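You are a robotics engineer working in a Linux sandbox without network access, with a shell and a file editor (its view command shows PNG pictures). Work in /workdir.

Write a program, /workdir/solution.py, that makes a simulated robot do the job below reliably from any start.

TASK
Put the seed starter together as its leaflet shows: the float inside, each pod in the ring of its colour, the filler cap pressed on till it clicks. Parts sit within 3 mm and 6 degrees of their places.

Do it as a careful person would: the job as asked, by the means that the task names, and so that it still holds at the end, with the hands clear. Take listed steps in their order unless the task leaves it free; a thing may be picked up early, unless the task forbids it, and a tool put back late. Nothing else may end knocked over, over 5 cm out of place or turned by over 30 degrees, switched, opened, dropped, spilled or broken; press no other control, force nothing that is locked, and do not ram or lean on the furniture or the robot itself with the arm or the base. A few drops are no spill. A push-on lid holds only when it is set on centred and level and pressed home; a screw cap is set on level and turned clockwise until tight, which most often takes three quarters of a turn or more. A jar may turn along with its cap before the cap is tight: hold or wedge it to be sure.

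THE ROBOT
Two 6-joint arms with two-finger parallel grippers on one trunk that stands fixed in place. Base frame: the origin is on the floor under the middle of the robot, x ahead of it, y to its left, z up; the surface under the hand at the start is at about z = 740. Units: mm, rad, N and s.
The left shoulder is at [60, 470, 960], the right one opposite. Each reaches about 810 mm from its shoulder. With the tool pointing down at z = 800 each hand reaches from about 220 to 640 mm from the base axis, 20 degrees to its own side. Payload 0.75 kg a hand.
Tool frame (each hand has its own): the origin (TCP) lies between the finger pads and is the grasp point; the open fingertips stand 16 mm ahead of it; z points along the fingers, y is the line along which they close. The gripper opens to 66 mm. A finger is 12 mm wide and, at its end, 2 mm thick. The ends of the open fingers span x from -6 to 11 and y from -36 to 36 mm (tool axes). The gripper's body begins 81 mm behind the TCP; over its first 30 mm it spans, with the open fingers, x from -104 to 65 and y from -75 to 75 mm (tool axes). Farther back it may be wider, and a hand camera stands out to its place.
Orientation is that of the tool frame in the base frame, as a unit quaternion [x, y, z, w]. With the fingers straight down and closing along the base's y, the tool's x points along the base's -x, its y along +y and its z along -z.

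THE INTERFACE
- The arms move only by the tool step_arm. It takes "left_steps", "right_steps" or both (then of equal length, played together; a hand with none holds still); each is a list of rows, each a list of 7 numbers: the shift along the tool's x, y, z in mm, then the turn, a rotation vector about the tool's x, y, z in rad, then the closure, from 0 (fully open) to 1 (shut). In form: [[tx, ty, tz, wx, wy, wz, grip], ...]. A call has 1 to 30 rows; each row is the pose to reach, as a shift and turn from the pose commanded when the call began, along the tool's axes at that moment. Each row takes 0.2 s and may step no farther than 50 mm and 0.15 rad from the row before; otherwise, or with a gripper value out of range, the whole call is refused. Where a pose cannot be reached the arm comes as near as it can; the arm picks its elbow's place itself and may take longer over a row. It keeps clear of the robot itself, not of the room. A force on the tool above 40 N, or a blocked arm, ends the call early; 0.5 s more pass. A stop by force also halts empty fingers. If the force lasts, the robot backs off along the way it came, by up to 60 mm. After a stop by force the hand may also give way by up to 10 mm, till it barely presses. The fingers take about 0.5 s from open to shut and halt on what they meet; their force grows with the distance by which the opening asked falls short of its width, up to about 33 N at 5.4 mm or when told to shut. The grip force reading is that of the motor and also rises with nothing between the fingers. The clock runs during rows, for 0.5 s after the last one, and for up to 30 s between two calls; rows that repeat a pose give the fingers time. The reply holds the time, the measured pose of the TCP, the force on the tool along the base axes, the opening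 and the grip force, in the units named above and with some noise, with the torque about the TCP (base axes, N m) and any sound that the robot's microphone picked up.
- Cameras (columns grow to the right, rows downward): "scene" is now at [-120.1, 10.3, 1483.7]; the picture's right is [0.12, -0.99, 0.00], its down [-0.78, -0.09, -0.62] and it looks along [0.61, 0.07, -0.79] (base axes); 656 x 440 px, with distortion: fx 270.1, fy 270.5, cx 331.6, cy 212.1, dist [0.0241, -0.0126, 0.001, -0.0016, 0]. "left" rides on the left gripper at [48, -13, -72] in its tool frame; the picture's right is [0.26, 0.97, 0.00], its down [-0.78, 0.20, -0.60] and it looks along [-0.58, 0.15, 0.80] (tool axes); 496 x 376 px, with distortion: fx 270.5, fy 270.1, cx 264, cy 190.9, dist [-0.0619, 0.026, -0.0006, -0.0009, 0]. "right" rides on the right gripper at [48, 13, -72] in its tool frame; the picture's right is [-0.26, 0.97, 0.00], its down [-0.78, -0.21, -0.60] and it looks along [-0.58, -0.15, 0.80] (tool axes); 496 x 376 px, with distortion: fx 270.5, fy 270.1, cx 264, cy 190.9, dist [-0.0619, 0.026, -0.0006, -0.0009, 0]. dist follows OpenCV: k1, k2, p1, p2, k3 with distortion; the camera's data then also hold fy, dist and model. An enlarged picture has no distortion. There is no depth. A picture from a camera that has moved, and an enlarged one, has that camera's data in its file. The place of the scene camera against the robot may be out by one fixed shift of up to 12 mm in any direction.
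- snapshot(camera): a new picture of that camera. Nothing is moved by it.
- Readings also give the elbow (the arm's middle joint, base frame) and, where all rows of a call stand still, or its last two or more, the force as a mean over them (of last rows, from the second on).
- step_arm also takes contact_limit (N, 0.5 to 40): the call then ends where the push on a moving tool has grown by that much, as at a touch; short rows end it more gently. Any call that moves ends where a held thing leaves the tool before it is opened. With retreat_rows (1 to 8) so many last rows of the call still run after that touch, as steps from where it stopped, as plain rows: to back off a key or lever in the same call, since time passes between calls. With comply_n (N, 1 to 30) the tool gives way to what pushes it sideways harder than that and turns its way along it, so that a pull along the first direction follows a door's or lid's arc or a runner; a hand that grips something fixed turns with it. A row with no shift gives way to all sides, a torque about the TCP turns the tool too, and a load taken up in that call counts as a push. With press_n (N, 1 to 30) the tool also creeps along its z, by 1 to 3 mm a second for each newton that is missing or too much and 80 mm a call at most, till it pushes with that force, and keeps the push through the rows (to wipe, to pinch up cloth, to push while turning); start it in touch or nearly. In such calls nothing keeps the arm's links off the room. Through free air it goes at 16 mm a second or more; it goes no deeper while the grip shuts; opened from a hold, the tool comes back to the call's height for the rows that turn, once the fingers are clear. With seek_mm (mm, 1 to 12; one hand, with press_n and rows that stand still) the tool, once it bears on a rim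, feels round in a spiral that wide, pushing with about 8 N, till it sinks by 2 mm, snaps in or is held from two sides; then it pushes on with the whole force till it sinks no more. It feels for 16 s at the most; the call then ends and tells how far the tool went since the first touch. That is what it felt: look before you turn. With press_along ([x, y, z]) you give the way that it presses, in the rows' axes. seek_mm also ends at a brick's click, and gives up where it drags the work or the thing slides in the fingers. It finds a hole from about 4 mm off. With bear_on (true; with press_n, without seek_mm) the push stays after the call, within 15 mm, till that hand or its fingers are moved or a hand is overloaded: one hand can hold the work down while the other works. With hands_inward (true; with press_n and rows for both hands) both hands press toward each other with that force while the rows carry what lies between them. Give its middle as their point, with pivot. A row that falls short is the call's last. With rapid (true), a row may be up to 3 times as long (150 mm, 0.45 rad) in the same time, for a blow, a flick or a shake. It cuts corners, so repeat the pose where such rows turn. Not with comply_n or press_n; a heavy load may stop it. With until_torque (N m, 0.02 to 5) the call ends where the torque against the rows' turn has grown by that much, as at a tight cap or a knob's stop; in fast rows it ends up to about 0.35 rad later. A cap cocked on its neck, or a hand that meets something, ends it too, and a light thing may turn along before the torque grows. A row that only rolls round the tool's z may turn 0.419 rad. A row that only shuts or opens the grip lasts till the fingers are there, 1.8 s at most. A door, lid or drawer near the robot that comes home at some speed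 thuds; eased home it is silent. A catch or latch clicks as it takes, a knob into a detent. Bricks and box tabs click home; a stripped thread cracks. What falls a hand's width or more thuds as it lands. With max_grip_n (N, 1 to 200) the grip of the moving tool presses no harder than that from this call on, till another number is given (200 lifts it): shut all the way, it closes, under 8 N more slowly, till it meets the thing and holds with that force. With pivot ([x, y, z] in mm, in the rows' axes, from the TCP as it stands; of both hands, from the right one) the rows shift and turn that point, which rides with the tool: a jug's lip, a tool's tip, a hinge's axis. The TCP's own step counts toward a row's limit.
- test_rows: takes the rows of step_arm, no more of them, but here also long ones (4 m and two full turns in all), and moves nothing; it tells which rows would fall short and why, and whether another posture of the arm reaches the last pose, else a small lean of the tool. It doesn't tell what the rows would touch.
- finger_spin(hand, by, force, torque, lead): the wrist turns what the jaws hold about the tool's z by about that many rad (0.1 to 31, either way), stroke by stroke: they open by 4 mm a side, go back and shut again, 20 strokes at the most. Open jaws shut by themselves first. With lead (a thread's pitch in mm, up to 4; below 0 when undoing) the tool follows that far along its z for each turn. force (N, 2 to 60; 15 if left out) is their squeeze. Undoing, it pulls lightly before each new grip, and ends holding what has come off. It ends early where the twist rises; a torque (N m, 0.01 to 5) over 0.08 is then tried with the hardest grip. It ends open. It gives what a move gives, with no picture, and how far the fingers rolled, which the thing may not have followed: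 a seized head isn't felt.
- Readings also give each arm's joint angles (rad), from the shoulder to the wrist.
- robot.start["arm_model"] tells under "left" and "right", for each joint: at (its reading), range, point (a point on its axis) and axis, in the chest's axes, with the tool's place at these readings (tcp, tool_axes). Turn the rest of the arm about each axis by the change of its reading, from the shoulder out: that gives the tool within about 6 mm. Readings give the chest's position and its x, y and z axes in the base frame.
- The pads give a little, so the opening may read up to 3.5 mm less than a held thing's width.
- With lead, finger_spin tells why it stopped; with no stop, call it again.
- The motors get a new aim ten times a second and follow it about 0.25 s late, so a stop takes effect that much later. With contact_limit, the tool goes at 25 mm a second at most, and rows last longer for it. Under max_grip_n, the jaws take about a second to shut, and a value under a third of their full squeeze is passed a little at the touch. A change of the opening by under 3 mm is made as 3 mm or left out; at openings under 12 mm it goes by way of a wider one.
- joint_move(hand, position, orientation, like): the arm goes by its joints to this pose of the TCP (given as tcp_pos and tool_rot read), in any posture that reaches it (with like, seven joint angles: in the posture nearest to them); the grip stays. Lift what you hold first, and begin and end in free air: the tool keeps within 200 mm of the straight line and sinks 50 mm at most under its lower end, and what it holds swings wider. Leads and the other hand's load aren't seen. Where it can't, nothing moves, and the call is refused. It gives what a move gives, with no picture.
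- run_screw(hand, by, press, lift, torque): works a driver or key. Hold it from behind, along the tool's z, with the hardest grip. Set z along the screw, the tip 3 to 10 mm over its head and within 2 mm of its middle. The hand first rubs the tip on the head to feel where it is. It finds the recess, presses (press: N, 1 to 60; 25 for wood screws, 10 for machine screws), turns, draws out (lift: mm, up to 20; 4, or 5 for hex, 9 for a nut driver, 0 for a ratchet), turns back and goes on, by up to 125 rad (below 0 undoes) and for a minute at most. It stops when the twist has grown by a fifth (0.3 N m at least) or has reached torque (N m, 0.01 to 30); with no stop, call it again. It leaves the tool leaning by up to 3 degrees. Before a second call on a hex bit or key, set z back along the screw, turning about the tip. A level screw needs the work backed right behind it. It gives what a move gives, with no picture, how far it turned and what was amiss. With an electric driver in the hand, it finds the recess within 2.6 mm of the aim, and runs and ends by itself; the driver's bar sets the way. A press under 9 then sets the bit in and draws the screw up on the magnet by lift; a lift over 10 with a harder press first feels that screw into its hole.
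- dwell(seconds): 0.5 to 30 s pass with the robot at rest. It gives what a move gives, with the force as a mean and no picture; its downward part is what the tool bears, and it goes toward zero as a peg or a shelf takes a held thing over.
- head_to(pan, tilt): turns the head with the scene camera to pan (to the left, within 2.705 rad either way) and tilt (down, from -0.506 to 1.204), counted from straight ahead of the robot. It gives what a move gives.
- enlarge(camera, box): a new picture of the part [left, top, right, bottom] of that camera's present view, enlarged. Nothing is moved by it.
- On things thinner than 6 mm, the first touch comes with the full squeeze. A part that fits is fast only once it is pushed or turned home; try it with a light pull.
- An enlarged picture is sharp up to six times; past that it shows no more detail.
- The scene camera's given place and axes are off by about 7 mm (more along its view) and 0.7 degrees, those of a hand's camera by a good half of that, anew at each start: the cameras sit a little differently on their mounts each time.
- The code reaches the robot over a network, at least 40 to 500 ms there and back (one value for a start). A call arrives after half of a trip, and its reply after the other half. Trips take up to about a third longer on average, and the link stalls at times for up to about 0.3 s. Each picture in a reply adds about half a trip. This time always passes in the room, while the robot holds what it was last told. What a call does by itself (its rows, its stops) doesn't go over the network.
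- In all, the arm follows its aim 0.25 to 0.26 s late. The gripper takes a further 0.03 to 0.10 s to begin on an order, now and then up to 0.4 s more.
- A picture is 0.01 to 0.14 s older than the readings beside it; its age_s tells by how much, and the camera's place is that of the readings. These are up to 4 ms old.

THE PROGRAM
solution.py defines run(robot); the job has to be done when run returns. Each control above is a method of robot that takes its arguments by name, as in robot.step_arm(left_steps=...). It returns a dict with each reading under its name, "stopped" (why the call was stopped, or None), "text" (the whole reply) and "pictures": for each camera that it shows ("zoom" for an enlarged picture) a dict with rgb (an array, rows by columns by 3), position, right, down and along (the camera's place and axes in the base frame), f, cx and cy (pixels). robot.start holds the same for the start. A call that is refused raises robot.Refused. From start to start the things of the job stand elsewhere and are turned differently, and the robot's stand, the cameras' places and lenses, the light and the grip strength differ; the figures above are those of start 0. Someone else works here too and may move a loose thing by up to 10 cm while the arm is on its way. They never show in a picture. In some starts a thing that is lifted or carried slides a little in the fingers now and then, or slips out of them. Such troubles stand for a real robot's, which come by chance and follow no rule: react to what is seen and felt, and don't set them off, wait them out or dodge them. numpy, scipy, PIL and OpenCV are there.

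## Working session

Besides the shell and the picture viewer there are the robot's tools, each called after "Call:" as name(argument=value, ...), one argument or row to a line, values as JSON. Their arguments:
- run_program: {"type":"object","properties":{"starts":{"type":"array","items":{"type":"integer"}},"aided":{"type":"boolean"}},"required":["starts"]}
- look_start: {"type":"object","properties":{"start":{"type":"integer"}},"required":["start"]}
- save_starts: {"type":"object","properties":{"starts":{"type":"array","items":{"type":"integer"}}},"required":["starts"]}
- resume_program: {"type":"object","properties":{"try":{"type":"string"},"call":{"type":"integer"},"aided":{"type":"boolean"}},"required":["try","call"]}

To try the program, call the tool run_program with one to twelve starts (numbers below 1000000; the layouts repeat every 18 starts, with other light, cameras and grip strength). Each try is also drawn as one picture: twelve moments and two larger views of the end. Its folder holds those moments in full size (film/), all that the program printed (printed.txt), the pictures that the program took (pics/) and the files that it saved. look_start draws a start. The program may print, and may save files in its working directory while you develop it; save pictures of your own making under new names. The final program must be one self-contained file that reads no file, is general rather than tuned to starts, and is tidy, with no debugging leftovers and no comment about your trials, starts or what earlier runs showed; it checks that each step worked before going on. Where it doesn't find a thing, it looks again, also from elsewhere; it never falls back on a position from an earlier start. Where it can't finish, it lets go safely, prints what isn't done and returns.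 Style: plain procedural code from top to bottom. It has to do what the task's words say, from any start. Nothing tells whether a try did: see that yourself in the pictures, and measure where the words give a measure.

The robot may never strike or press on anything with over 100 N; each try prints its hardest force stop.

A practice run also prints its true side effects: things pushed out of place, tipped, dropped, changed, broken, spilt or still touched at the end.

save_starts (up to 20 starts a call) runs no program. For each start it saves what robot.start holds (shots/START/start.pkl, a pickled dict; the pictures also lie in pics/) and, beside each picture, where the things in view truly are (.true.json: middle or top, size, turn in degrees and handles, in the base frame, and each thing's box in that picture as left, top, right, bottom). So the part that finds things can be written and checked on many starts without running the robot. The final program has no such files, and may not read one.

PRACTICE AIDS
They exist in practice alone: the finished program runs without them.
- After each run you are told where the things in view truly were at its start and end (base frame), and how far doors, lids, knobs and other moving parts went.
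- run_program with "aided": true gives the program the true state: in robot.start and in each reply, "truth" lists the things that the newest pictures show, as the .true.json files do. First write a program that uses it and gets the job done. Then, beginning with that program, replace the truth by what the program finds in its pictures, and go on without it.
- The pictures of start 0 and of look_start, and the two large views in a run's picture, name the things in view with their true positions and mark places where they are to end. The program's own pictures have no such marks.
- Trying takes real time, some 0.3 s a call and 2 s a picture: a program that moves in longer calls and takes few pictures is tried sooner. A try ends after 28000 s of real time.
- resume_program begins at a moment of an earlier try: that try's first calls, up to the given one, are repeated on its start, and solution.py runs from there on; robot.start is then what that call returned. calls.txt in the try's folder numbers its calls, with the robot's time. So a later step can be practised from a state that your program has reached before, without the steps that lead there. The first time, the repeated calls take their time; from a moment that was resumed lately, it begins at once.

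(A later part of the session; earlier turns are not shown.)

```bash
cd /workdir && cat src/60_world.py src/70_moves.py
```

```text
# ---------------------------------------------------------------- where the things are

THINGS = []
KIT = [("tank", None), ("deck", None), ("tray", None), ("post", None), ("lamp", None), ("float", None), ("cap", None),
       *[("pod", colour) for colour in COLOURS * 2], *[("dome", None)] * 6]
ROUND = ("float", "cap", "pod", "dome")
SEEN = dict(tank=0.5, deck=0.55, lamp=0.55, tray=0.7, post=0.5, float=0.55, cap=0.55, pod=0.5, dome=0.55)
STANDING = [10, 10, 0.7, 0.4, 0.4, 4]
LOOSE = [8, 8, 8, 10, 10, 10]
WIDE = (8, 5, 3, 2, 1.5, 1, 1)


def one(kind):
    return next(thing for thing in THINGS if thing["kind"] == kind)


def name_of(thing):
    return f"{thing['colour']} pod" if thing["kind"] == "pod" else thing["kind"]


def known(*but):
    return [thing for thing in THINGS if thing["T"] is not None and not any(thing is other for other in but)]


def shapes(things, frame=np.eye(4)):
    return [(thing["shape"], inv(frame) @ thing["T"]) for thing in things]


def load_of(base):
    """A thing with all that sits in or on it."""
    return [base] + [part for thing in THINGS if thing["on"] is base for part in load_of(thing)]


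def assembly():
    return load_of(one("tank"))


def places(thing):
    """The free places of a part in the seed starter: (the thing that takes it, its pose there)."""
    kind, tank, deck, post = thing["kind"], one("tank"), one("deck"), one("post")
    spots = []
    if kind in ("float", "deck", "post"):
        spots = [(tank, {"float": (40, -100, 8), "deck": (0, 0, 77), "post": (104, 0, 40)}[kind])]
    elif kind == "cap" and deck["on"]:
        spots = [(deck, (-36, -100, 6.3))]
    elif kind == "pod" and deck["on"]:
        spots = [(deck, (x, y, -39.6)) for (x, y), colour in zip(RINGS, deck["colour"]) if colour == thing["colour"]]
    elif kind == "dome":
        spots = [(pod, (0, 0, 59)) for pod in known() if pod["kind"] == "pod" and pod["on"]]
    elif kind == "lamp" and post["on"]:
        spots = [(post, (-104, 0, 180))]
    spots = [(base, base["T"] @ pose(spot)) for base, spot in spots]
    taken = [other["T"][:3, 3] for other in known(thing) if other["kind"] == kind]
    return [(base, T) for base, T in spots if all(norm(T[:3, 3] - p) > 20 for p in taken)]


def distance(points, things):
    """The least distance of points from the rough bodies of things."""
    least = np.inf
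    for thing in things:
        x, y, z = apply(inv(thing["T"]), points).T
        for cx, cy, hx, hy, r, low, high in BULK[thing["kind"]]:
            dx, dy = np.abs(x - cx) - hx + r, np.abs(y - cy) - hy + r
            side = np.hypot(np.maximum(dx, 0), np.maximum(dy, 0)) + np.minimum(np.maximum(dx, dy), 0) - r
            up = np.maximum(low - z, z - high)
            least = min(least, np.where((side > 0) & (up > 0), np.hypot(side, up), np.maximum(side, up)).min())
    return least


def skin(kind):
    """Points all over the rough body of a kind of thing."""
    points = []
    for x, y, hx, hy, r, low, high in BULK[kind]:
        base, way = outline(np.array([hx - r, hy - r], float), r, 12)
        for z in np.linspace(low, high, int((high - low) / 15) + 2):
            points += [np.c_[base + way * r + (x, y), np.full(len(way), z)], [(x, y, z)]]
        grid = np.mgrid[-1:1:(hx // 10 + 1) * 1j, -1:1:(hy // 10 + 1) * 1j].reshape(2, -1).T
        points.append(np.c_[grid * (hx - r, hy - r) + (x, y), np.full(len(grid), low)])
    return np.vstack(points)


def edge_maps(view, colour):
    """Two maps at a third of the size that tell the direction of edges of a colour."""
    if colour not in view.setdefault("maps", {}):
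        small = cv2.resize(view["image"], None, fx=1 / 3, fy=1 / 3, interpolation=cv2.INTER_AREA)
        value = np.log(small + 15) / 0.4 if colour == "any" else likeness(small, colour)[..., None]
        gy, gx = np.gradient(np.atleast_3d(cv2.GaussianBlur(value.astype(np.float32), (0, 0), 0.9)), axis=(0, 1))
        size = np.sqrt(np.mean(gx * gx + gy * gy, axis=-1)) + 0.05
        if colour == "any":
            view["maps"][colour] = [np.mean(m, axis=-1) / size ** 2 for m in (gx * gx - gy * gy, 2 * gx * gy)]
        else:
            view["maps"][colour] = [-g[..., 0] / size for g in (gx, gy)]
    return view["maps"][colour]


def likely_poses(view, shape, attitudes, cell, area=((200, 760), (-520, 560))):
    """Searches an overview for a shape in the given attitudes (poses over the origin). Best first."""
    found = []
    blank = dict(view, cover=None)
    counts = [max(1, round((high - low) / cell)) for low, high in area]
    half = np.array([(high - low) / count / 2 for (low, high), count in zip(area, counts)])
    for index in np.ndindex(*counts):
        middle = np.array(area)[:, 0] + (2 * np.array(index) + 1) * half
        for attitude in attitudes:
            T = shifted(attitude, (*middle, 0))
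            edges = edges_in_view(blank, [(shape, pose())], T)
            if len(edges[0]) < 12:
                continue
            pixels, normals = edge_pixels(view, T, edges)
            level = apply(T, edges[0])[:, 2].mean()
            scale = view["f"][0] / (view["T"][2, 3] - level) / 3
            reach = (half[::-1] * scale).astype(int) + 2
            spots = np.round((pixels - 1) / 3).astype(int)
            low, high = spots.min(axis=0), spots.max(axis=0) + 1
            score = 0
            for colour in set(edges[3]):
                pick = edges[3] == colour
                nx, ny = normals[pick].T
                weights = (nx * nx - ny * ny, 2 * nx * ny) if colour == "any" else (nx, ny)
                for image, weight in zip(edge_maps(view, colour), weights):
                    stamp = np.zeros((high - low)[::-1], np.float32)
                    np.add.at(stamp, tuple((spots[pick] - low).T[::-1]), weight / len(spots))
                    patch = cv2.getRectSubPix(image, tuple(map(int, high - low + 2 * reach)),
                                              tuple(map(float, (low + high - 1) / 2)))
                    score = score + cv2.matchTemplate(patch, stamp, cv2.TM_CCORR)
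            for row, column in np.argwhere((score >= cv2.dilate(score, np.ones((9, 9)))) & (score > 0.15)):
                found.append((score[row, column], shifted(T, np.r_[reach[::-1] - (row, column), 0] / scale)))
    return [T for _, T in sorted(found, key=lambda pair: -pair[0])]


def fit_thing(view, thing, T, sigma, search=0.0, **options):
    found = fit(view, [(thing["shape"], pose())], T, sigma, shapes(known(thing)), search, **options)
    found["good"] = found["share"] > SEEN[thing["kind"]] and found["count"] > 10
    return found


def claim(view, thing, guesses, sigma, search, tries=4, within=()):
    """Fits a thing at the first few guesses that no other thing fills, but for those that it sits within,
    and adopts the best fit if it is good."""
    results, tried, body = [], [], skin(thing["kind"])
    for T in guesses:
        if len(tried) < tries and all(norm(difference(T, other) / DEGREES) > 9 for other in tried) \
                and distance(apply(T, body), known(thing, *within)) > -9:
            tried.append(T)
            results.append(fit_thing(view, thing, T, sigma, search, spreads=WIDE))
            if results[-1]["good"] and results[-1]["share"] > 0.85:
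                break
    results = [found for found in results if found["good"]]
    if results:
        best = max(results, key=lambda found: found["strength"] * found["count"] ** 0.5)
        thing["T"] = best["T"]
        note("found", name_of(thing), best["T"][:3, 3], np.degrees(yaw_of(best["T"])), best["share"], best["count"], best["strength"])  #D
    return bool(results)


def read_rings(view):
    """Reads the colours of the deck's rings."""
    deck = one("deck")
    turn = np.linspace(0, 2 * np.pi, 40)
    circles = np.array([np.c_[x + 24 * np.cos(turn), y + 24 * np.sin(turn), np.full(40, 6)] for x, y in RINGS])
    rgb = sample(view["image"], project(view, apply(deck["T"], circles.reshape(-1, 3))).reshape(6, 40, 2))
    votes = np.array([likeness(rgb, colour).mean(axis=1) for colour in COLOURS * 2])
    deck["colour"] = [COLOURS[k % 3] for k in linear_sum_assignment(-votes.T)[1]]
    deck["shape"] = shape_of("deck", deck["colour"], bool(deck["on"]))
    note("rings", deck["colour"])  #D


def level_scene(robot, things):
    """Corrects the scene camera's given pose, so that things which stand on the table come out level on it."""
    eye = SCENE["whole"]["T"][:3, 3]
    sure, pull = np.diag(1 / (np.array([7, 7, 8, 0.7, 0.7, 0.7]) * DEGREES) ** 2), np.zeros(6)
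    for thing in things:
        view = zoom(robot, thing["T"][:3, 3] + (0, 0, 30), 380)
        found = fit_thing(view, thing, thing["T"], [9, 9, 9, 1, 1, 2], 6, spreads=WIDE)
        if found["good"]:
            thing["T"] = found["T"]
            effect = np.eye(6)
            effect[:3, 3:] = np.cross(np.eye(3), found["T"][:3, 3] - eye).T
            level = pose((*found["T"][:2, 3], TABLE), rz(yaw_of(found["T"])))
            weight = effect[2:5].T @ np.linalg.inv(np.linalg.inv(found["sure"])[2:5, 2:5])
            sure += weight @ effect[2:5]
            pull += weight @ difference(level, found["T"])[2:5]
    step = np.linalg.solve(sure, pull)
    SCENE["fix"] = nudged(pose(eye), step) @ pose(-eye)
    SCENE["whole"]["T"] = SCENE["fix"] @ SCENE["whole"]["T"]
    for thing in known():
        thing["T"] = SCENE["fix"] @ thing["T"]
    note("level", step / DEGREES)  #D


def upright(kind, z=TABLE, widest=48):
    return [pose((0, 0, z), rz(a)) for a in np.radians([0] if kind in ROUND else np.arange(-widest, widest + 1, 3))]


def seek(view, thing):
    """Looks for a thing where it belongs, then in the tray, then anywhere on the table."""
    kind, tray = thing["kind"], one("tray")
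    for base, place in places(thing) if one("tank")["T"] is not None else []:
        if claim(view, thing, [place], [1.5, 1.5, 1, 1, 1, 1], 0, within=assembly()):
            thing["on"] = base
            return True
    if kind in ("pod", "post") and tray["T"] is not None:
        holes = [(x, y, 7) for x, y in TRAY_HOLES] if kind == "pod" else [(19.5, -105, 4)]
        if claim(view, thing, [tray["T"] @ pose(hole) for hole in holes], [3, 3, 1, 1, 1, 1], 4, 6, [tray]):
            return True
    for widest in (48, 180)[:1 if kind in ROUND else 2] if kind != "post" else []:
        guesses = likely_poses(view, thing["shape"], upright(kind, widest=widest), 240 if kind in ROUND else 1200)
        if claim(view, thing, guesses, STANDING if SCENE["level"] else [10, 10, 10, 1, 1, 4], 5, 6 if kind in ROUND else 20):
            return True
    return False


def first_survey(robot):
    """Finds the tank and the deck, levels the scene camera by them, and then finds the rest."""
    THINGS[:] = [dict(kind=kind, colour=colour, shape=shape_of(kind, colour), T=None, on=None) for kind, colour in KIT]
    SCENE["level"] = False
    view = overview(robot)
    standing = [thing for thing in (one("tank"), one("deck")) if seek(view, thing) and not thing["on"]]
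    eye = view["T"]
    level_scene(robot, standing)
    SCENE["level"] = True
    view["T"] = SCENE["fix"] @ eye
    if one("deck")["T"] is not None:
        read_rings(view)
    for thing in THINGS:
        if thing["T"] is None:
            seek(view, thing)
    return view



def move_along(things, motion):
    for thing in things:
        thing["T"] = motion @ thing["T"]


def refit_assembly(view, search):
    """Finds the tank, with what is in it, near its last place."""
    parts, T = assembly(), one("tank")["T"]
    group, others = shapes(parts, T), shapes(known(*parts))
    still = fit(view, group, T, [0.3, 0.3, 0.1, 0.05, 0.05, 0.1], others, spreads=(1,))
    moved = fit(view, group, T, [10, 10, 0.3, 0.1, 0.1, 4], others, search, WIDE)
    found = moved if moved["strength"] > 1.05 * still["strength"] else still
    note("assembly", difference(moved["T"], T) / DEGREES, still["share"], moved["share"], found is moved)  #D
    if found["share"] > 0.35:
        move_along(parts, found["T"] @ inv(T))
    return found["share"] > 0.35


def seek_assembly(view):
    """Looks all over the table for the tank with what is in it."""
    parts, frame = assembly(), one("tank")["T"]
    group = shapes(parts, frame)
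    whole = dict(one("tank"), shape=[dict(piece, frame=T @ piece["frame"]) for shape, T in group for piece in shape])
    for part in parts:
        part["T"] = None
    found = seek(view, whole)
    for part, (_, T) in zip(parts, group):
        part["T"] = whole["T"] @ T
    return found


def in_hands():
    return [ARM[hand]["held"] for hand in HANDS if ARM[hand]["held"]]


def survey(robot):
    """Checks that everything is where it was, and looks for what is not."""
    view = overview(robot)
    if not refit_assembly(view, 15) and not seek_assembly(view):
        raise Setback("the tank is not seen")
    note("  seated", [(t["kind"], *[fit_thing(view, t, t["T"], [1, 1, 0.5, 0.5, 0.5, 1])[k] for k in ("share", "visible")]) for t in assembly()[1:]])  #D
    for thing in known(*assembly(), *in_hands()):
        found = fit_thing(view, thing, thing["T"], [2, 2, 0.5, 0.5, 0.5, 1])
        if found["good"]:
            thing["T"] = found["T"]
        elif found["visible"] > 14:
            note("lost", name_of(thing), found["share"])  #D
            thing["T"] = None
    for thing in THINGS:
        if thing["T"] is None:
            seek(view, thing)


# ---------------------------------------------------------------- moving clear of things

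PINCH = np.array([3.5, 0, 12])  # where the fingertips meet a thing, in the tool's frame


def hand_points(gap):
    """Points all over a gripper, in the tool's frame."""
    along = np.linspace(0, 1, 7)[:, None, None, None]
    points = np.vstack([(piece + along * (piece[:, None] - piece)).reshape(-1, 3) for piece in gripper_pieces(gap)])
    cells = np.round(points / np.where(points[:, 2:] > -40, 4, 12))
    return points[np.unique(np.c_[cells, points[:, 2] > -40], axis=0, return_index=True)[1]]


def clearance(points, T, things):
    """How far points that ride with the tool at T stay from the things, the table and the robot's own plate."""
    points = apply(T, points)
    near = [thing for thing in things if norm(thing["T"][:2, 3] - T[:2, 3]) < (260 if thing["kind"] in ROUND else 400)]
    return min(distance(points, near), points[:, 2].min() - TABLE,
               np.maximum(points[:, 0] - 175, points[:, 2] - 836).min())


def raised(hand, T, height):
    """The pose lifted to a height, and drawn in toward the shoulder as far as the arm's reach needs."""
    T = shifted(T, (0, 0, max(height - T[2, 3], 0)))
    inward = unit((SHOULDER[hand] - T[:3, 3]) * (1, 1, 0))
    return min((shifted(T, inward * way) for way in range(0, 240, 15)), key=lambda P: max(strain(hand, P), 0.98))


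def travel(robot, hand, goal):
    """Takes the tool to a true pose, by the lowest way that keeps it and its load clear."""
    arm = ARM[hand]
    if norm(goal[:3, 3] - tool(hand)[:3, 3]) > 120:
        arm.update(shift=np.zeros(3), twist=np.eye(3))
    start, points, things = tool(hand), hand_points(arm["gap"]), known(arm["held"])
    if arm["held"]:
        points = np.vstack([points, apply(arm["hold"], skin(arm["held"]["kind"]))])
    ends = [(T[:3, 3], clearance(points, T, things)) for T in (start, goal)]
    routes = []
    for height in np.arange(min(start[2, 3], goal[2, 3]), 1160, 30):
        stations = [joints(hand, T)[0] for T in (start, raised(hand, start, height), raised(hand, goal, height), goal)]
        spare = 0
        for a, b in zip(stations, stations[1:]):
            for q in np.linspace(a, b, int(np.abs(b - a).max() / 0.04) + 2)[1:]:
                T = true_pose(hand, forward(hand, q))
                need = min(25, *[room - 2 + 0.3 * norm(T[:3, 3] - end) for end, room in ends])
                spare = min(spare, clearance(points, T, things) - need)
        routes.append((spare, stations[1:]))
        if spare > -3:
            break
    spare, stations = max(routes, key=lambda route: route[0])
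    note("travel", hand, goal[:3, 3], "height", height, "spare", spare, [round(room) for _, room in ends])  #D
    go_to_joints(robot, hand, stations)


def parked(hand):
    return np.abs(ARM[hand]["q"] - PARK).max() < 0.08


def park(robot, hand):
    if not parked(hand):
        travel(robot, hand, true_pose(hand, forward(hand, PARK)))


def vantages(hand, point, headings, leans, ways, up=0.0):
    """Tool poses from which its camera shows a point, so far up from the middle of its picture: (how far, pose)."""
    points, found = hand_points(66), []
    for heading, lean, way in product(headings, leans, ways):
        R = rz(heading) @ ry(-np.radians(lean)) @ np.diag([-1, 1, -1])
        T = pose(point, R) @ pose(-apply(ARM[hand]["mount"], (0, -up * way, way)))
        if strain(hand, T) < 0.9 and clearance(points, T, known(*in_hands())) > 30:
            found.append((way - lean, T))
    return [T for _, T in sorted(found, key=lambda option: option[0])]


def watch(robot, hand, point, busy):
    """Brings a free hand to where its camera shows a point from the side, well off the busy points."""
    points, busy = hand_points(66), cKDTree(busy)
    for T in vantages(hand, point, [-np.sign(SHOULDER[hand][1]) * np.pi / 2], (10, 20, 30), range(170, 330, 20)):
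        if busy.query(apply(T, points))[0].min() > 45:
            ARM[hand]["grip"] = 0.0
            return travel(robot, hand, T)


def look_over(robot, hand, point, leans=(0, 15, 30)):
    """Brings a free hand to where its camera shows the table round a point. Tells whether it could."""
    heading = np.arctan2(*(point - SHOULDER[hand])[1::-1])
    options = [T for T in vantages(hand, point, [heading], leans, range(260, 460, 30), 0.3) if T[2, 3] > TABLE + 160]
    if options:
        ARM[hand]["grip"] = 0.0
        travel(robot, hand, options[0])
    return bool(options)


# ---------------------------------------------------------------- looking from the hand


def locate(robot, hand):
    """Takes a picture with the hand's camera, and corrects the tool's pose by the known things in it."""
    view, held, T = hand_view(robot, hand), ARM[hand]["held"], tool(hand)
    centre, sigma = pose(apply(T, (0, 0, 20))), doubt(hand)
    group, others = shapes(known(held), centre), shapes([held] if held else [])
    shift, turn = max(sigma[0], 2.5), np.radians(max(sigma[3], 0.8))
    results = []
    for search, rise, roll in ((0, 0, 0), (1, 0, 0), (0, 1.3, 0), (0, -1.3, 0), (1, 0, 1.3), (1, 0, -1.3), (1, 0, 2.6),
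                               (1, 0, -2.6)):
        guess = nudged(centre, np.r_[0, 0, rise * shift, T[:3, 2] * roll * turn])
        found = fit(view, group, guess, sigma, others, search * 2.5 * np.hypot(shift, 300 * turn),
                    (min(2 * shift, 10), 5, 4, 3, 2, 2))
        surprise = norm(difference(found["T"], centre) / np.repeat([shift, turn], 3))
        results.append((found["share"] * found["strength"] * (1 - 0.01 * surprise ** 2), found))
        if found["share"] > 0.75 and found["count"] > 100 * len(results) ** 0.5 or found["visible"] < 30:
            break
    best = max(results, key=lambda result: result[0])[1]
    note("locate", len(results), sigma[2:4], difference(centre, best["T"]) / DEGREES, best["share"], best["count"])  #D
    view["score"] = best
    if best["share"] > 0.55 and best["count"] > 50:
        correct(hand, centre @ inv(best["T"]) @ T)
        ARM[hand]["seen at"] = shifted(ARM[hand]["read"], (0, 0, min(15 * sigma[0], 50)))
        view["T"] = tool(hand) @ ARM[hand]["mount"]
    return view


def sighted(hand, motion, scores):
    """Corrects a tool's pose by what its camera showed, and learns from it if the fit was a clear one."""
    T, count = motion @ tool(hand), sum(score["count"] for score in scores)
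    if count > max(100, 0.65 * sum(score["visible"] for score in scores)):
        learn(hand, T)
    correct(hand, T)


def get_bearings(robot, hand):
    """Learns an arm's errors from well above the table, before it comes near anything."""
    large = [thing["T"][:3, 3] for thing in known() if thing["kind"] in ("tank", "deck", "tray", "lamp")]
    large.sort(key=lambda point: norm(point - SHOULDER[hand]))
    for point, leans in zip(large * 2, [(0, 10), (30, 20)] * 3):
        if ARM[hand]["sightings"] < 3 and look_over(robot, hand, point, leans):
            view = locate(robot, hand)
            sighted(hand, pose(), [view["score"]])
            keep_picture(view, hand)  #D
    park(robot, hand)
    if not ARM[hand]["sightings"]:
        raise Setback(f"the {hand} hand's camera does not show the things as it should")


def motions(steps, centre):
    return [nudged(centre, step) @ inv(centre) for step in steps]


def look_at(robot, hand, thing):
    """Finds a standing thing and the tool against each other."""
    view = locate(robot, hand)
    parts = assembly() if thing["kind"] == "tank" else [thing]
    centre, rest = thing["T"], known(*parts)
    found = fit(view, shapes(parts, centre), centre, [3, 3, 2, 1, 1, 1], shapes(rest))
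    if found["share"] < 0.6:
        found = max(found, fit(view, shapes(parts, centre), centre, [8, 8, 1, 0.5, 0.5, 3], shapes(rest), 12, WIDE),
                    key=lambda found: found["share"])
    sights = [(view, shapes(parts, centre), shapes(rest), (-1, 1), 3),
              (view, shapes(rest, centre), shapes(parts), (-1, 0), 3)]
    beliefs = [belief_of(doubt(hand), tool(hand), centre), belief_of([4, 4, 1, 0.5, 0.5, 2], centre, centre)]
    steps, _, scores = adjust(sights, centre, beliefs, [np.zeros(6), difference(found["T"], centre)], (2.5, 2, 1.5, 1.5))
    note("look_at", name_of(thing), *(steps / DEGREES), [(round(s["share"], 2), s["count"]) for s in scores])  #D
    keep_picture(view, hand)  #D
    if scores[0]["share"] < 0.45:
        raise Setback(f"the {name_of(thing)} is not where it was")
    tool_motion, motion = motions(steps, centre)
    sighted(hand, tool_motion, scores)
    move_along(parts, motion)
    keep_picture(view, hand)  #D


# How far the parts that carry others may have moved unseen (3 x mm, 3 x degrees).
PLAY = dict(tank=[0.5, 0.5, 0.2, 0.1, 0.1, 0.2], deck=[1, 1, 0.3, 0.1, 0.1, 0.4], pod=[1, 1, 0.4, 0.7, 0.7, 0.1],
            post=[0.5, 0.5, 1, 0.6, 0.6, 1])


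SLIDE = np.array([3, 1, 3, 2, 5, 2])  # how a held thing may slide and swing between the fingers


def slide_seen(view, thing, grip):
    """The step by which a held thing has slid or swung between the fingers, if their camera clearly shows one."""
    centre = thing["T"]
    sight, belief = (view, shapes([thing], centre), (), [1], np.inf), belief_of(SLIDE, grip, centre)
    results = []
    for guess in [None, *product((0,), (0, -6, 6, -12, 12), (0,)), (-5, 0, 0), (5, 0, 0), (0, 0, 9), (0, 0, -9)]:
        along, rise, swing = guess or (0, 0, 0)
        start = nudged(grip, np.r_[grip[:3, 0] * along + (0, 0, rise), grip[:3, 1] * np.radians(swing)])
        steps, _, (score,) = adjust([sight], centre, [belief], [difference(start @ inv(grip) @ centre, centre)],
                                    (5, 3, 2, 1.5, 1) if guess else (2, 1.5, 1))
        evidence = score["visible"] * (score["strength"] - 0.1) * (1 - 0.004 * steps[0] @ belief @ steps[0])
        results.append((evidence * (1 if guess else 1.25), steps[0]))
        if not guess and score["share"] > 0.75:
            break
    note("  slides", [round(r[0]) for r in results])  #D
    return max(results, key=lambda result: result[0])[1]


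def layers(base):
    """The things that carry one another from the tank up to base, each with all that moves only as it does."""
    found, above = [], []
    while base:
        found.insert(0, [part for part in load_of(base) if not any(part is other for other in above)])
        base, above = base["on"], load_of(base)
    return found


def observe(robot, hand, thing, base):
    """Finds a part, held or just let go, the tool and the part's base against each other: from that hand, from the
    head, and from the other hand if it is watching."""
    arm, helper, groups = ARM[hand], OTHER[hand], layers(base)
    held = arm["held"] is thing
    scene = zoom(robot, (thing["T"][:3, 3] + one("tank")["T"][:3, 3] + (0, 0, 110)) / 2, 420)
    if not refit_assembly(scene, 10):
        raise Setback("the tank is not where it was")
    by_tool, by_slide, by_helper, *by_play = np.eye(3 + len(groups))
    by_group = np.cumsum(by_play, axis=0)
    eyes = [(locate(robot, hand), by_tool), (scene, 0)]
    if not parked(helper):
        eyes.append((locate(robot, helper), by_helper))
    grip = tool(hand) @ pose(PINCH)
    if held:
        thing["T"] = nudged(thing["T"], slide_seen(eyes[0][0], thing, grip))
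        arm["hold"] = inv(tool(hand)) @ thing["T"]
    centre = thing["T"]
    beliefs = [belief_of(doubt(hand), grip, centre),
               belief_of(0.6 * SLIDE, grip, centre) if held else belief_of([2, 2, 2, 3, 3, 2], centre, centre),
               belief_of(doubt(helper), tool(helper), centre),
               *[belief_of(PLAY[group[0]["kind"]], group[0]["T"], centre) for group in groups]]
    sights = [(view, shapes([thing], centre), shapes(known(thing)), held * by_tool + by_slide - eye_moves, widest)
              for (view, eye_moves), widest in zip(eyes, (2 if held else 6, 5, 8))]
    sights += [(view, shapes(group, centre), shapes(known(*group)), moves - eye_moves, widest)
               for group, moves in zip(groups, by_group) for (view, eye_moves), widest in zip(eyes, (3, 2, 4))]
    steps, _, scores = adjust(sights, centre, beliefs, np.zeros((len(beliefs), 6)), WIDE)
    note("observe", *(steps[[0, 1, -1]] / DEGREES), [(round(s["share"], 2), s["count"]) for s in scores])  #D
    keep_picture(eyes[0][0], hand), keep_picture(scene)  #D
    bearings = [scores[len(eyes) + k::len(eyes)] for k in range(len(eyes))]
    if max(score["share"] * (score["count"] > 8) for score in scores[:len(eyes)]) < 0.4:
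        raise Setback(f"the {name_of(thing)} is not seen where it should be")
    if sum(score["count"] - 0.5 * score["visible"] for score in bearings[0]) < -30:
        raise Setback(f"the {hand} hand's camera does not show the tank as it should")
    tool_motion, slide, helper_motion = motions(steps[:3], centre)
    thing["T"] = slide @ centre
    arm["hold"] = inv(tool(hand)) @ thing["T"]
    sighted(hand, tool_motion, bearings[0])
    if not parked(helper):
        sighted(helper, helper_motion, bearings[2])
        keep_picture(eyes[2][0], helper)  #D
    for group, motion in zip(groups, motions(by_group @ steps, centre)):
        move_along(group, motion)
    keep_picture(eyes[0][0], hand), keep_picture(scene)  #D
```

Call:
run_program(
  starts=[22,26,27,28,29,30],
)

```text
start 22: the program ran to its end; ended at 815 s after 702 calls; force stops 0; side effects: none; picture: runs/021_start22/film.png
truly, at the start (base frame, mm): seed starter tank middle [497.0, 13.0, 782.0], turned -87.0 degrees; level float middle [532.0, -433.0, 790.0], turned -97.0 degrees; grow deck middle [466.0, 345.0, 754.0], turned -78.0 degrees; red seed pod middle [667.0, -302.0, 785.0], turned -92.0 degrees; pod dome middle [391.0, -197.0, 755.0], turned -81.0 degrees; blue seed pod middle [597.0, -368.0, 785.0], turned -92.0 degrees; pod dome middle [456.0, -213.0, 755.0], turned -89.0 degrees; yellow seed pod middle [669.0, -234.0, 785.0], turned -92.0 degrees; pod dome middle [414.0, -329.0, 755.0], turned -62.0 degrees; yellow seed pod middle [599.0, -300.0, 785.0], turned -92.0 degrees; pod dome middle [520.0, -184.0, 755.0], turned -95.0 degrees; red seed pod middle [601.0, -232.0, 785.0], turned -92.0 degrees; pod dome middle [519.0, -252.0, 755.0], turned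 -100.0 degrees; blue seed pod middle [665.0, -370.0, 785.0], turned -92.0 degrees; pod dome middle [515.0, -353.0, 755.0], turned -82.0 degrees; lamp post middle [649.0, -434.0, 847.0], turned -92.0 degrees
truly, at the end (base frame, mm): seed starter tank middle [347.0, 14.0, 782.0], turned -88.0 degrees; level float middle [371.0, -85.0, 798.0], turned 119.0 degrees; grow deck middle [327.0, 12.0, 831.0], turned -88.0 degrees; red seed pod middle [283.0, 47.0, 816.0], turned -48.0 degrees; pod dome middle [280.0, 114.0, 851.0], turned -140.0 degrees; blue seed pod middle [368.0, 51.0, 816.0], turned 8.0 degrees; pod dome middle [283.0, 48.0, 852.0], turned -137.0 degrees; yellow seed pod middle [370.0, -15.0, 815.0], turned 3.0 degrees; pod dome middle [363.0, 117.0, 851.0], turned 50.0 degrees; yellow seed pod middle [281.0, 114.0, 815.0], turned -27.0 degrees; pod dome middle [286.0, -18.0, 852.0], turned -94.0 degrees; red seed pod middle [364.0, 117.0, 815.0], turned -98.0 degrees; pod dome middle [370.0, -15.0, 851.0], turned -138.0 degrees; blue seed pod middle [287.0, -18.0, 816.0], turned -27.0 degrees; pod dome middle [368.0, 51.0, 852.0], turned -90.0 degrees; lamp post middle [430.0, 17.0, 883.0], turned -88.0 degrees
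Setback: the right hand's camera does not show the tank as it should
Setback: the deck is not where it was
Done.

start 26: the program ran to its end; ended at 747 s after 558 calls; force stops 0; side effects: ss dome5 is still touched; picture: runs/021_start26/film.png
truly, at the start (base frame, mm): seed starter tank middle [569.0, 34.0, 782.0], turned -95.0 degrees; level float middle [512.0, -439.0, 790.0], turned -94.0 degrees; grow deck middle [434.0, 373.0, 754.0], turned -87.0 degrees; red seed pod middle [663.0, -277.0, 785.0], turned -87.0 degrees; pod dome middle [358.0, -180.0, 755.0], turned -104.0 degrees; blue seed pod middle [599.0, -348.0, 785.0], turned -87.0 degrees; pod dome middle [425.0, -252.0, 755.0], turned -120.0 degrees; yellow seed pod middle [659.0, -209.0, 785.0], turned -87.0 degrees; pod dome middle [342.0, -306.0, 755.0], turned -97.0 degrees; yellow seed pod middle [595.0, -280.0, 785.0], turned -87.0 degrees; pod dome middle [471.0, -165.0, 755.0], turned -59.0 degrees; red seed pod middle [591.0, -213.0, 785.0], turned -87.0 degrees; pod dome middle [509.0, -253.0, 755.0], turned -109.0 degrees; blue seed pod middle [666.0, -345.0, 785.0], turned -87.0 degrees; pod dome middle [445.0, -335.0, 755.0], turned -88.0 degrees; lamp post middle [656.0, -409.0, 847.0], turned -87.0 degrees
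truly, at the end (base frame, mm): seed starter tank middle [335.0, 22.0, 782.0], turned -90.0 degrees; level float middle [355.0, -78.0, 798.0], turned 72.0 degrees; grow deck middle [317.0, 21.0, 831.0], turned -90.0 degrees; red seed pod middle [275.0, 59.0, 816.0], turned -61.0 degrees; pod dome middle [358.0, -180.0, 755.0], turned -104.0 degrees; blue seed pod middle [360.0, 58.0, 816.0], turned 9.0 degrees; pod dome middle [425.0, -252.0, 755.0], turned -120.0 degrees; yellow seed pod middle [358.0, -8.0, 816.0], turned -109.0 degrees; pod dome middle [360.0, 124.0, 851.0], turned -135.0 degrees; yellow seed pod middle [276.0, 124.0, 816.0], turned -38.0 degrees; red seed pod middle [360.0, 124.0, 815.0], turned -29.0 degrees; pod dome middle [509.0, -253.0, 755.0], turned -109.0 degrees; blue seed pod middle [275.0, -8.0, 816.0], turned -32.0 degrees; pod dome middle [282.0, 134.0, 876.0], turned -103.0 degrees; lamp post middle [658.0, -409.0, 847.0], turned -86.0 degrees; grow lamp middle [677.0, 392.0, 753.0], turned -79.0 degrees
Setback: the right hand's camera does not show the tank as it should
Setback: the right hand's camera does not show the tank as it should
Setback: the right hand's camera does not show the tank as it should
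Setback: the right hand's camera does not show the tank as it should
Setback: the dome cannot be lined up with its seat
Setback: the dome is not seen where it should be
Not done: dome, dome, dome, dome, dome, post, lamp

start 27: the program ran to its end; ended at 584 s after 458 calls; force stops 0; side effects: none; picture: runs/021_start27/film.png
truly, at the start (base frame, mm): seed starter tank middle [584.0, 16.0, 782.0], turned -90.0 degrees; level float middle [510.0, -440.0, 790.0], turned -86.0 degrees; grow deck middle [488.0, 351.0, 754.0], turned -92.0 degrees; red seed pod middle [658.0, -277.0, 785.0], turned -92.0 degrees; pod dome middle [407.0, -87.0, 755.0], turned -120.0 degrees; blue seed pod middle [588.0, -343.0, 785.0], turned -92.0 degrees; pod dome middle [336.0, -261.0, 755.0], turned -93.0 degrees; yellow seed pod middle [660.0, -209.0, 785.0], turned -92.0 degrees; pod dome middle [400.0, -333.0, 755.0], turned -66.0 degrees; yellow seed pod middle [590.0, -275.0, 785.0], turned -92.0 degrees; pod dome middle [458.0, -184.0, 755.0], turned -118.0 degrees; red seed pod middle [592.0, -207.0, 785.0], turned -92.0 degrees; pod dome middle [490.0, -271.0, 755.0], turned -93.0 degrees; blue seed pod middle [656.0, -345.0, 785.0], turned -92.0 degrees; pod dome middle [500.0, -336.0, 755.0], turned -75.0 degrees; lamp post middle [640.0, -409.0, 847.0], turned -92.0 degrees
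truly, at the end (base frame, mm): seed starter tank middle [340.0, 32.0, 782.0], turned -89.0 degrees; level float middle [363.0, -68.0, 798.0], turned -56.0 degrees; grow deck middle [320.0, 31.0, 831.0], turned -89.0 degrees; red seed pod middle [359.0, 135.0, 816.0], turned -4.0 degrees; pod dome middle [390.0, -207.0, 755.0], turned 80.0 degrees; blue seed pod middle [362.0, 68.0, 816.0], turned -146.0 degrees; pod dome middle [336.0, -261.0, 755.0], turned -93.0 degrees; yellow seed pod middle [363.0, 3.0, 816.0], turned -108.0 degrees; pod dome middle [400.0, -333.0, 755.0], turned -66.0 degrees; yellow seed pod middle [276.0, 133.0, 816.0], turned -100.0 degrees; pod dome middle [458.0, -184.0, 755.0], turned -118.0 degrees; red seed pod middle [447.0, -83.0, 760.0], turned -47.0 degrees; pod dome middle [490.0, -271.0, 755.0], turned -93.0 degrees; blue seed pod middle [278.0, 1.0, 816.0], turned -89.0 degrees; pod dome middle [500.0, -336.0, 755.0], turned -75.0 degrees; lamp post middle [667.0, -343.0, 847.0], turned -82.0 degrees
Setback: the left arm was stopped: stopped in row 4 (left hand): the held thing left the tool; the commanded pose is now the measured one
Setback: the right arm was stopped: stopped in row 6 (right hand): the held thing left the tool; the commanded pose is now the measured one
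Setback: the fingers missed the blue pod
Setback: no pod can be taken to its place
Setback: no pod can be taken to its place
Setback: no pod can be taken to its place
Not done: red pod, dome, dome, dome, dome, dome, dome, lamp

start 28: the program ran to its end; ended at 763 s after 686 calls; force stops 0; side effects: none; picture: runs/021_start28/film.png
truly, at the start (base frame, mm): seed starter tank middle [511.0, 21.0, 782.0], turned -100.0 degrees; level float middle [439.0, -340.0, 790.0], turned -98.0 degrees; grow deck middle [402.0, 353.0, 754.0], turned -79.0 degrees; red seed pod middle [658.0, -275.0, 785.0], turned -87.0 degrees; pod dome middle [433.0, -196.0, 755.0], turned -103.0 degrees; blue seed pod middle [593.0, -346.0, 785.0], turned -87.0 degrees; pod dome middle [353.0, -268.0, 755.0], turned -62.0 degrees; yellow seed pod middle [655.0, -207.0, 785.0], turned -87.0 degrees; pod dome middle [456.0, -276.0, 755.0], turned -91.0 degrees; yellow seed pod middle [590.0, -278.0, 785.0], turned -87.0 degrees; pod dome middle [504.0, -187.0, 755.0], turned -78.0 degrees; red seed pod middle [587.0, -211.0, 785.0], turned -87.0 degrees; pod dome middle [518.0, -261.0, 755.0], turned -90.0 degrees; blue seed pod middle [661.0, -343.0, 785.0], turned -87.0 degrees; pod dome middle [508.0, -358.0, 755.0], turned -88.0 degrees; lamp post middle [650.0, -408.0, 847.0], turned -87.0 degrees
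truly, at the end (base frame, mm): seed starter tank middle [331.0, 23.0, 782.0], turned -87.0 degrees; level float middle [358.0, -76.0, 798.0], turned -78.0 degrees; grow deck middle [312.0, 21.0, 831.0], turned -87.0 degrees; red seed pod middle [268.0, 55.0, 816.0], turned -31.0 degrees; pod dome middle [352.0, 61.0, 852.0], turned -140.0 degrees; blue seed pod middle [352.0, 60.0, 816.0], turned 53.0 degrees; pod dome middle [347.0, 126.0, 851.0], turned 33.0 degrees; yellow seed pod middle [356.0, -5.0, 815.0], turned -110.0 degrees; pod dome middle [265.0, 121.0, 851.0], turned 22.0 degrees; yellow seed pod middle [264.0, 121.0, 815.0], turned -43.0 degrees; pod dome middle [272.0, -11.0, 852.0], turned -44.0 degrees; red seed pod middle [348.0, 126.0, 815.0], turned -21.0 degrees; pod dome middle [356.0, -5.0, 851.0], turned -28.0 degrees; blue seed pod middle [272.0, -10.0, 816.0], turned -13.0 degrees; pod dome middle [269.0, 55.0, 852.0], turned 7.0 degrees; lamp post middle [414.0, 27.0, 883.0], turned -87.0 degrees
Setback: the yellow pod is not seen where it should be
Done.

start 29: the program ran to its end; ended at 839 s after 681 calls; force stops 0; side effects: none; picture: runs/021_start29/film.png
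truly, at the start (base frame, mm): seed starter tank middle [529.0, 19.0, 782.0], turned -83.0 degrees; level float middle [376.0, -407.0, 790.0], turned -115.0 degrees; grow deck middle [421.0, 380.0, 754.0], turned -84.0 degrees; red seed pod middle [660.0, -281.0, 785.0], turned -85.0 degrees; pod dome middle [387.0, -186.0, 755.0], turned -94.0 degrees; blue seed pod middle [598.0, -355.0, 785.0], turned -85.0 degrees; pod dome middle [375.0, -269.0, 755.0], turned -76.0 degrees; yellow seed pod middle [654.0, -213.0, 785.0], turned -85.0 degrees; pod dome middle [457.0, -211.0, 755.0], turned -88.0 degrees; yellow seed pod middle [592.0, -287.0, 785.0], turned -85.0 degrees; pod dome middle [518.0, -177.0, 755.0], turned -87.0 degrees; red seed pod middle [587.0, -219.0, 785.0], turned -85.0 degrees; pod dome middle [501.0, -275.0, 755.0], turned -88.0 degrees; blue seed pod middle [666.0, -349.0, 785.0], turned -85.0 degrees; pod dome middle [510.0, -347.0, 755.0], turned -87.0 degrees; lamp post middle [657.0, -414.0, 847.0], turned -85.0 degrees
truly, at the end (base frame, mm): seed starter tank middle [338.0, 19.0, 782.0], turned -88.0 degrees; level float middle [362.0, -81.0, 798.0], turned 119.0 degrees; grow deck middle [318.0, 19.0, 831.0], turned -88.0 degrees; red seed pod middle [275.0, 56.0, 816.0], turned -9.0 degrees; pod dome middle [272.0, 121.0, 851.0], turned -141.0 degrees; blue seed pod middle [360.0, 58.0, 816.0], turned 2.0 degrees; pod dome middle [357.0, 123.0, 851.0], turned 17.0 degrees; yellow seed pod middle [361.0, -9.0, 815.0], turned -38.0 degrees; pod dome middle [275.0, 56.0, 852.0], turned -135.0 degrees; yellow seed pod middle [273.0, 121.0, 815.0], turned -21.0 degrees; pod dome middle [277.0, -11.0, 852.0], turned -86.0 degrees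; red seed pod middle [357.0, 123.0, 815.0], turned 3.0 degrees; pod dome middle [361.0, -9.0, 851.0], turned -15.0 degrees; blue seed pod middle [277.0, -11.0, 816.0], turned -28.0 degrees; pod dome middle [360.0, 57.0, 852.0], turned 24.0 degrees; lamp post middle [421.0, 21.0, 883.0], turned -88.0 degrees
Setback: the yellow pod does not sit right
Done.

start 30: the program ran to its end; ended at 985 s after 869 calls; force stops 1, the hardest at 43 N; side effects: none; picture: runs/021_start30/film.png
truly, at the start (base frame, mm): seed starter tank middle [577.0, 22.0, 782.0], turned -86.0 degrees; level float middle [533.0, -360.0, 790.0], turned -59.0 degrees; grow deck middle [389.0, 352.0, 754.0], turned -91.0 degrees; red seed pod middle [668.0, -276.0, 785.0], turned -87.0 degrees; pod dome middle [421.0, -112.0, 755.0], turned -78.0 degrees; blue seed pod middle [604.0, -348.0, 785.0], turned -87.0 degrees; pod dome middle [332.0, -205.0, 755.0], turned -66.0 degrees; yellow seed pod middle [664.0, -208.0, 785.0], turned -87.0 degrees; pod dome middle [455.0, -312.0, 755.0], turned -96.0 degrees; yellow seed pod middle [600.0, -280.0, 785.0], turned -87.0 degrees; pod dome middle [517.0, -183.0, 755.0], turned -59.0 degrees; red seed pod middle [596.0, -212.0, 785.0], turned -87.0 degrees; pod dome middle [437.0, -209.0, 755.0], turned -74.0 degrees; blue seed pod middle [672.0, -344.0, 785.0], turned -87.0 degrees; pod dome middle [523.0, -288.0, 755.0], turned -73.0 degrees; lamp post middle [661.0, -409.0, 847.0], turned -87.0 degrees
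truly, at the end (base frame, mm): seed starter tank middle [324.0, 23.0, 782.0], turned -86.0 degrees; level float middle [352.0, -74.0, 798.0], turned -17.0 degrees; grow deck middle [305.0, 21.0, 831.0], turned -86.0 degrees; red seed pod middle [260.0, 55.0, 816.0], turned -65.0 degrees; pod dome middle [340.0, 127.0, 851.0], turned -54.0 degrees; blue seed pod middle [345.0, 62.0, 816.0], turned 0.0 degrees; pod dome middle [257.0, 121.0, 851.0], turned -102.0 degrees; yellow seed pod middle [349.0, -5.0, 815.0], turned -116.0 degrees; pod dome middle [345.0, 61.0, 852.0], turned 9.0 degrees; yellow seed pod middle [257.0, 121.0, 815.0], turned -36.0 degrees; pod dome middle [264.0, -10.0, 852.0], turned -56.0 degrees; red seed pod middle [340.0, 127.0, 815.0], turned 42.0 degrees; pod dome middle [260.0, 56.0, 852.0], turned -79.0 degrees; blue seed pod middle [264.0, -10.0, 816.0], turned -35.0 degrees; pod dome middle [349.0, -5.0, 851.0], turned -29.0 degrees; lamp post middle [407.0, 29.0, 883.0], turned -86.0 degrees
Setback: the yellow pod is not seen where it should be
Setback: the lamp does not go home
Setback: the lamp does not go home
Setback: the lamp is not where it was
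Setback: the left arm was stopped: stopped in row 1 (left hand): the force on the tool passed its limit at 43 N (the readings are from after the stop); the commanded pose is now the measured one
Done.
```

```bash
cd /workdir && cat dev/brief.sh && dev/brief.sh 021 | cut -c1-220 | head -150
```

```text
#!/bin/bash
# brief.sh RUN : one line per part
for d in /workdir/runs/$1*; do echo "== $(basename $d)"; python3 - $d/notes.txt <<'PY'
import sys,re
out=[];cur=None
for l in open(sys.argv[1]):
    m=re.match(r'\[(\d+) (\d+)s\] (.*)',l)
    if not m:continue
    n,t,r=m.groups();w=r.split()
    if w[0]=='=====':cur=[f'{w[1]}@{n}'];out.append(cur)
    elif cur is None:continue
    elif w[0]=='lined':cur.append('l')
    elif w[0]=='wiggled':cur.append('W')
    elif w[0]=='seen':cur.append('s')
    elif w[0]=='press':cur.append('p')
    elif w[0]=='left':cur.append('(%.1f %.1f %.1f)'%tuple(map(float,w[1:4])))
    elif w[0] in('SETBACK','!!','lost','turned'):cur.append(f'\n   [{n}] {r[:200]}\n   ')
    elif w[0]=='real':cur.append(f'\n{t}s {r}')
print(' | '.join(c[0]+' '+''.join(c[1:]) for c in out))
PY
done
== 021_start22
float@20  | float@53 ls
   [79] SETBACK the right hand's camera does not show the tank as it should
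    | float@86 llls(0.3 -0.2 0.5) | deck@127 
   [131] SETBACK the deck is not where it was
   
   [138] lost deck 0.01
    | deck@138 ls(0.5 0.3 0.3) | cap@170 lsp
   [198] !! step_arm None (heard: snap)
   p(0.3 -0.1 0.6) | pod@209 ls(0.7 -0.2 0.6) | pod@239 ls(0.1 -0.8 0.4) | pod@269 ls(1.0 -0.4 0.5) | pod@304 ls(1.1 -0.7 0.1) | pod@335 ls(0.6 -0.5 0.2) | pod@371 ls(0.3 -0.9 0.6) | dome@401 lls(1.7 -1.1 1.1) | dome@442
813s real 974.36 cpu 147.86
== 021_start26
float@20  | float@53 
   [68] SETBACK the right hand's camera does not show the tank as it should
    | float@76 ls
   [91] SETBACK the right hand's camera does not show the tank as it should
    | float@98 l
   [117] SETBACK the right hand's camera does not show the tank as it should
    | float@125 
   [132] SETBACK the right hand's camera does not show the tank as it should
    | float@140  | float@156 ls(1.3 1.8 0.6) | deck@186 lWs(0.7 0.7 0.2) | cap@218 ls
   [247] !! step_arm None (heard: snap)
   p(0.2 0.0 0.6) | pod@258 ls(0.9 -0.4 0.6) | pod@288 ls(1.0 -0.8 0.2) | pod@318 ls(0.3 -0.6 0.5) | pod@348 ls(0.3 -0.8 0.3) | pod@378 ls(0.5 -1.5 0.6) | pod@408 ls(0.3 -1.2 0.8) | dome@438 ls(2.3 -0.6 0.7) | dome@473 l
   [547] SETBACK the dome cannot be lined up with its seat
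    | dome@555 
   [558] SETBACK the dome is not seen where it should be
   
747s real 905.69 cpu 123.36
== 021_start27
float@20  | float@55  | float@73 ls(1.1 0.3 0.4) | deck@104 
   [112] !! step_arm stopped in row 4 (left hand): the held thing left the tool; the commanded pose is now the measured one (stopped in row 4 (left hand): the held thing left the tool; the commanded pose is no
   
   [112] SETBACK the left arm was stopped: stopped in row 4 (left hand): the held thing left the tool; the commanded pose is now the measured one
    | deck@121 llls(1.9 1.9 0.2) | cap@163 lWllspp
   [218] !! step_arm None (heard: snap)
   p(0.1 0.5 0.5) | pod@229 
   [240] !! step_arm stopped in row 6 (right hand): the held thing left the tool; the commanded pose is now the measured one (stopped in row 6 (right hand): the held thing left the tool; the commanded pose is 
   
   [240] SETBACK the right arm was stopped: stopped in row 6 (right hand): the held thing left the tool; the commanded pose is now the measured one
    | pod@249 ls(2.0 -0.3 1.7) | pod@281 ls(2.2 -1.3 1.0) | pod@312 
   [326] SETBACK the fingers missed the blue pod
   
   [334] lost tray 0.51
   
   [334] lost yellow pod 0.03
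   
   [334] lost blue pod 0.04
   
   [334] lost blue pod 0.02
    | pod@334 lss(1.1 -0.6 1.1)
   [376] lost tray 0.58
   
   [376] lost yellow pod 0.07
   
   [376] lost blue pod 0.00
    | pod@376 llls(1.6 -1.9 0.2) | pod@412 ls(0.1 -1.7 0.7) | pod@446 
   [446] SETBACK no pod can be taken to its place
    | pod@452 
   [452] SETBACK no pod can be taken to its place
    | pod@458 
   [458] SETBACK no pod can be taken to its place
   
577s real 711.24 cpu 117.52
== 021_start28
float@20  | float@52 ls(1.9 0.3 0.6) | deck@85 lls(0.3 0.2 0.2) | cap@125 lWs
   [154] !! step_arm None (heard: snap)
   (0.1 0.2 0.8) | pod@165 ls(0.2 -0.4 0.3) | pod@196 ls
   [222] SETBACK the yellow pod is not seen where it should be
    | pod@229 ls(0.6 -1.0 0.2) | pod@259 ls(0.5 -0.3 0.2) | pod@289 ls(0.7 -0.7 0.2) | pod@319 ls(0.5 -0.4 0.2) | pod@350 ls(0.6 -0.8 0.8) | dome@382 ls(1.7 -1.0 2.2) | dome@414 ls(0.8 -0.8 0.7) | dome@451 ls(1.4 -1.0 1.
762s real 945.01 cpu 125.92
== 021_start29
float@20  | float@48 lls(1.3 0.4 0.3) | deck@89 lls(0.5 0.3 0.3) | cap@128 lsp
   [157] !! step_arm None (heard: snap)
   p(0.2 0.1 0.7) | pod@168 ls(0.9 -0.3 1.1) | pod@198 ls(0.8 -0.9 0.2) | pod@228 ls(1.2 -0.5 0.6) | pod@259 ls(0.5 -0.7 0.4) | pod@290 ls(6.1 -8.3 2.0)
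   [313] SETBACK the yellow pod does not sit right
    | pod@320 ls(0.5 -0.9 0.4) | pod@352 ls(0.5 -1.0 0.6) | dome@383 ls(0.5 -0.4 1.4) | dome@419 ls(0.5 -0.6 1.6) | dome@451 ls(2.2 -0.2 0.8) | dome@487 ls(1.4 -0.3 0.3) | dome@521 ls(1.1 -0.8 1.8) | dome@553 ls(1.6 -0.2
837s real 1020.70 cpu 149.24
== 021_start30
float@20  | float@55  | float@73 ls(0.8 0.0 0.5) | deck@110 ls(0.2 0.3 0.4) | cap@146 lspp
   [176] !! step_arm None (heard: snap)
   p(0.2 -0.1 0.8) | pod@187 ls(1.1 -0.4 0.5) | pod@222 ls(0.3 -0.6 0.2) | pod@252 ls(0.4 -0.4 0.5) | pod@282 ls(0.6 -0.5 0.5) | pod@314 ls
   [337] SETBACK the yellow pod is not seen where it should be
   
   [344] lost yellow pod 0.50
    | pod@344 ls(1.0 -0.5 0.3) | dome@374 lls(1.2 -0.7 2.3) | dome@412 ls(0.8 -0.6 1.4) | dome@444 lls(2.1 -0.7 0.7) | dome@486 lls(1.6 -0.5 1.2) | dome@522 ls(0.8 -0.2 2.0) | dome@554 ls(1.7 -0.2 1.2) | post@585 lWs(1.3
   [670] SETBACK the lamp does not go home
    | lamp@679 lllsss
   [717] SETBACK the lamp does not go home
    | lamp@726  | lamp@742 
   [744] SETBACK the lamp is not where it was
   
   [751] lost lamp 0.03
    | lamp@751 
   [761] !! step_arm None (left hand out of reach, approached as far as the arm can: row 1 (row 1: joint 2 at its end (1 is at the shoulder); short by 8.0 mm and 0.017 rad))
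   
   [762] !! step_arm None (left hand out of reach, approached as far as the arm can: row 1 (row 1: joint 2 at its end (1 is at the shoulder); short by 8.0 mm and 0.017 rad))
   
   [763] !! step_arm stopped in row 1 (left hand): the force on the tool passed its limit at 43 N (the readings are from after the stop); the commanded pose is now the measured one (stopped in row 1 (left hand
   
   [763] SETBACK the left arm was stopped: stopped in row 1 (left hand): the force on the tool passed its limit at 43 N (the readings are from after the stop); the commanded pose is now the measured one
   
   [772] lost lamp 0.19
    | lamp@772 
   [782] !! step_arm None (left hand out of reach, approached as far as the arm can: row 1 (row 1: joint 2 at its end (1 is at the shoulder); short by 9.0 mm and 0.017 rad))
   
   [784] !! step_arm None (left hand out of reach, approached as far as the arm can: row 1 (row 1: joint 2 at its end (1 is at the shoulder); short by 13.0 mm and 0.017 rad))
   llllllss(1.4 -0.2 2.3)
984s real 1283.11 cpu 199.19
```

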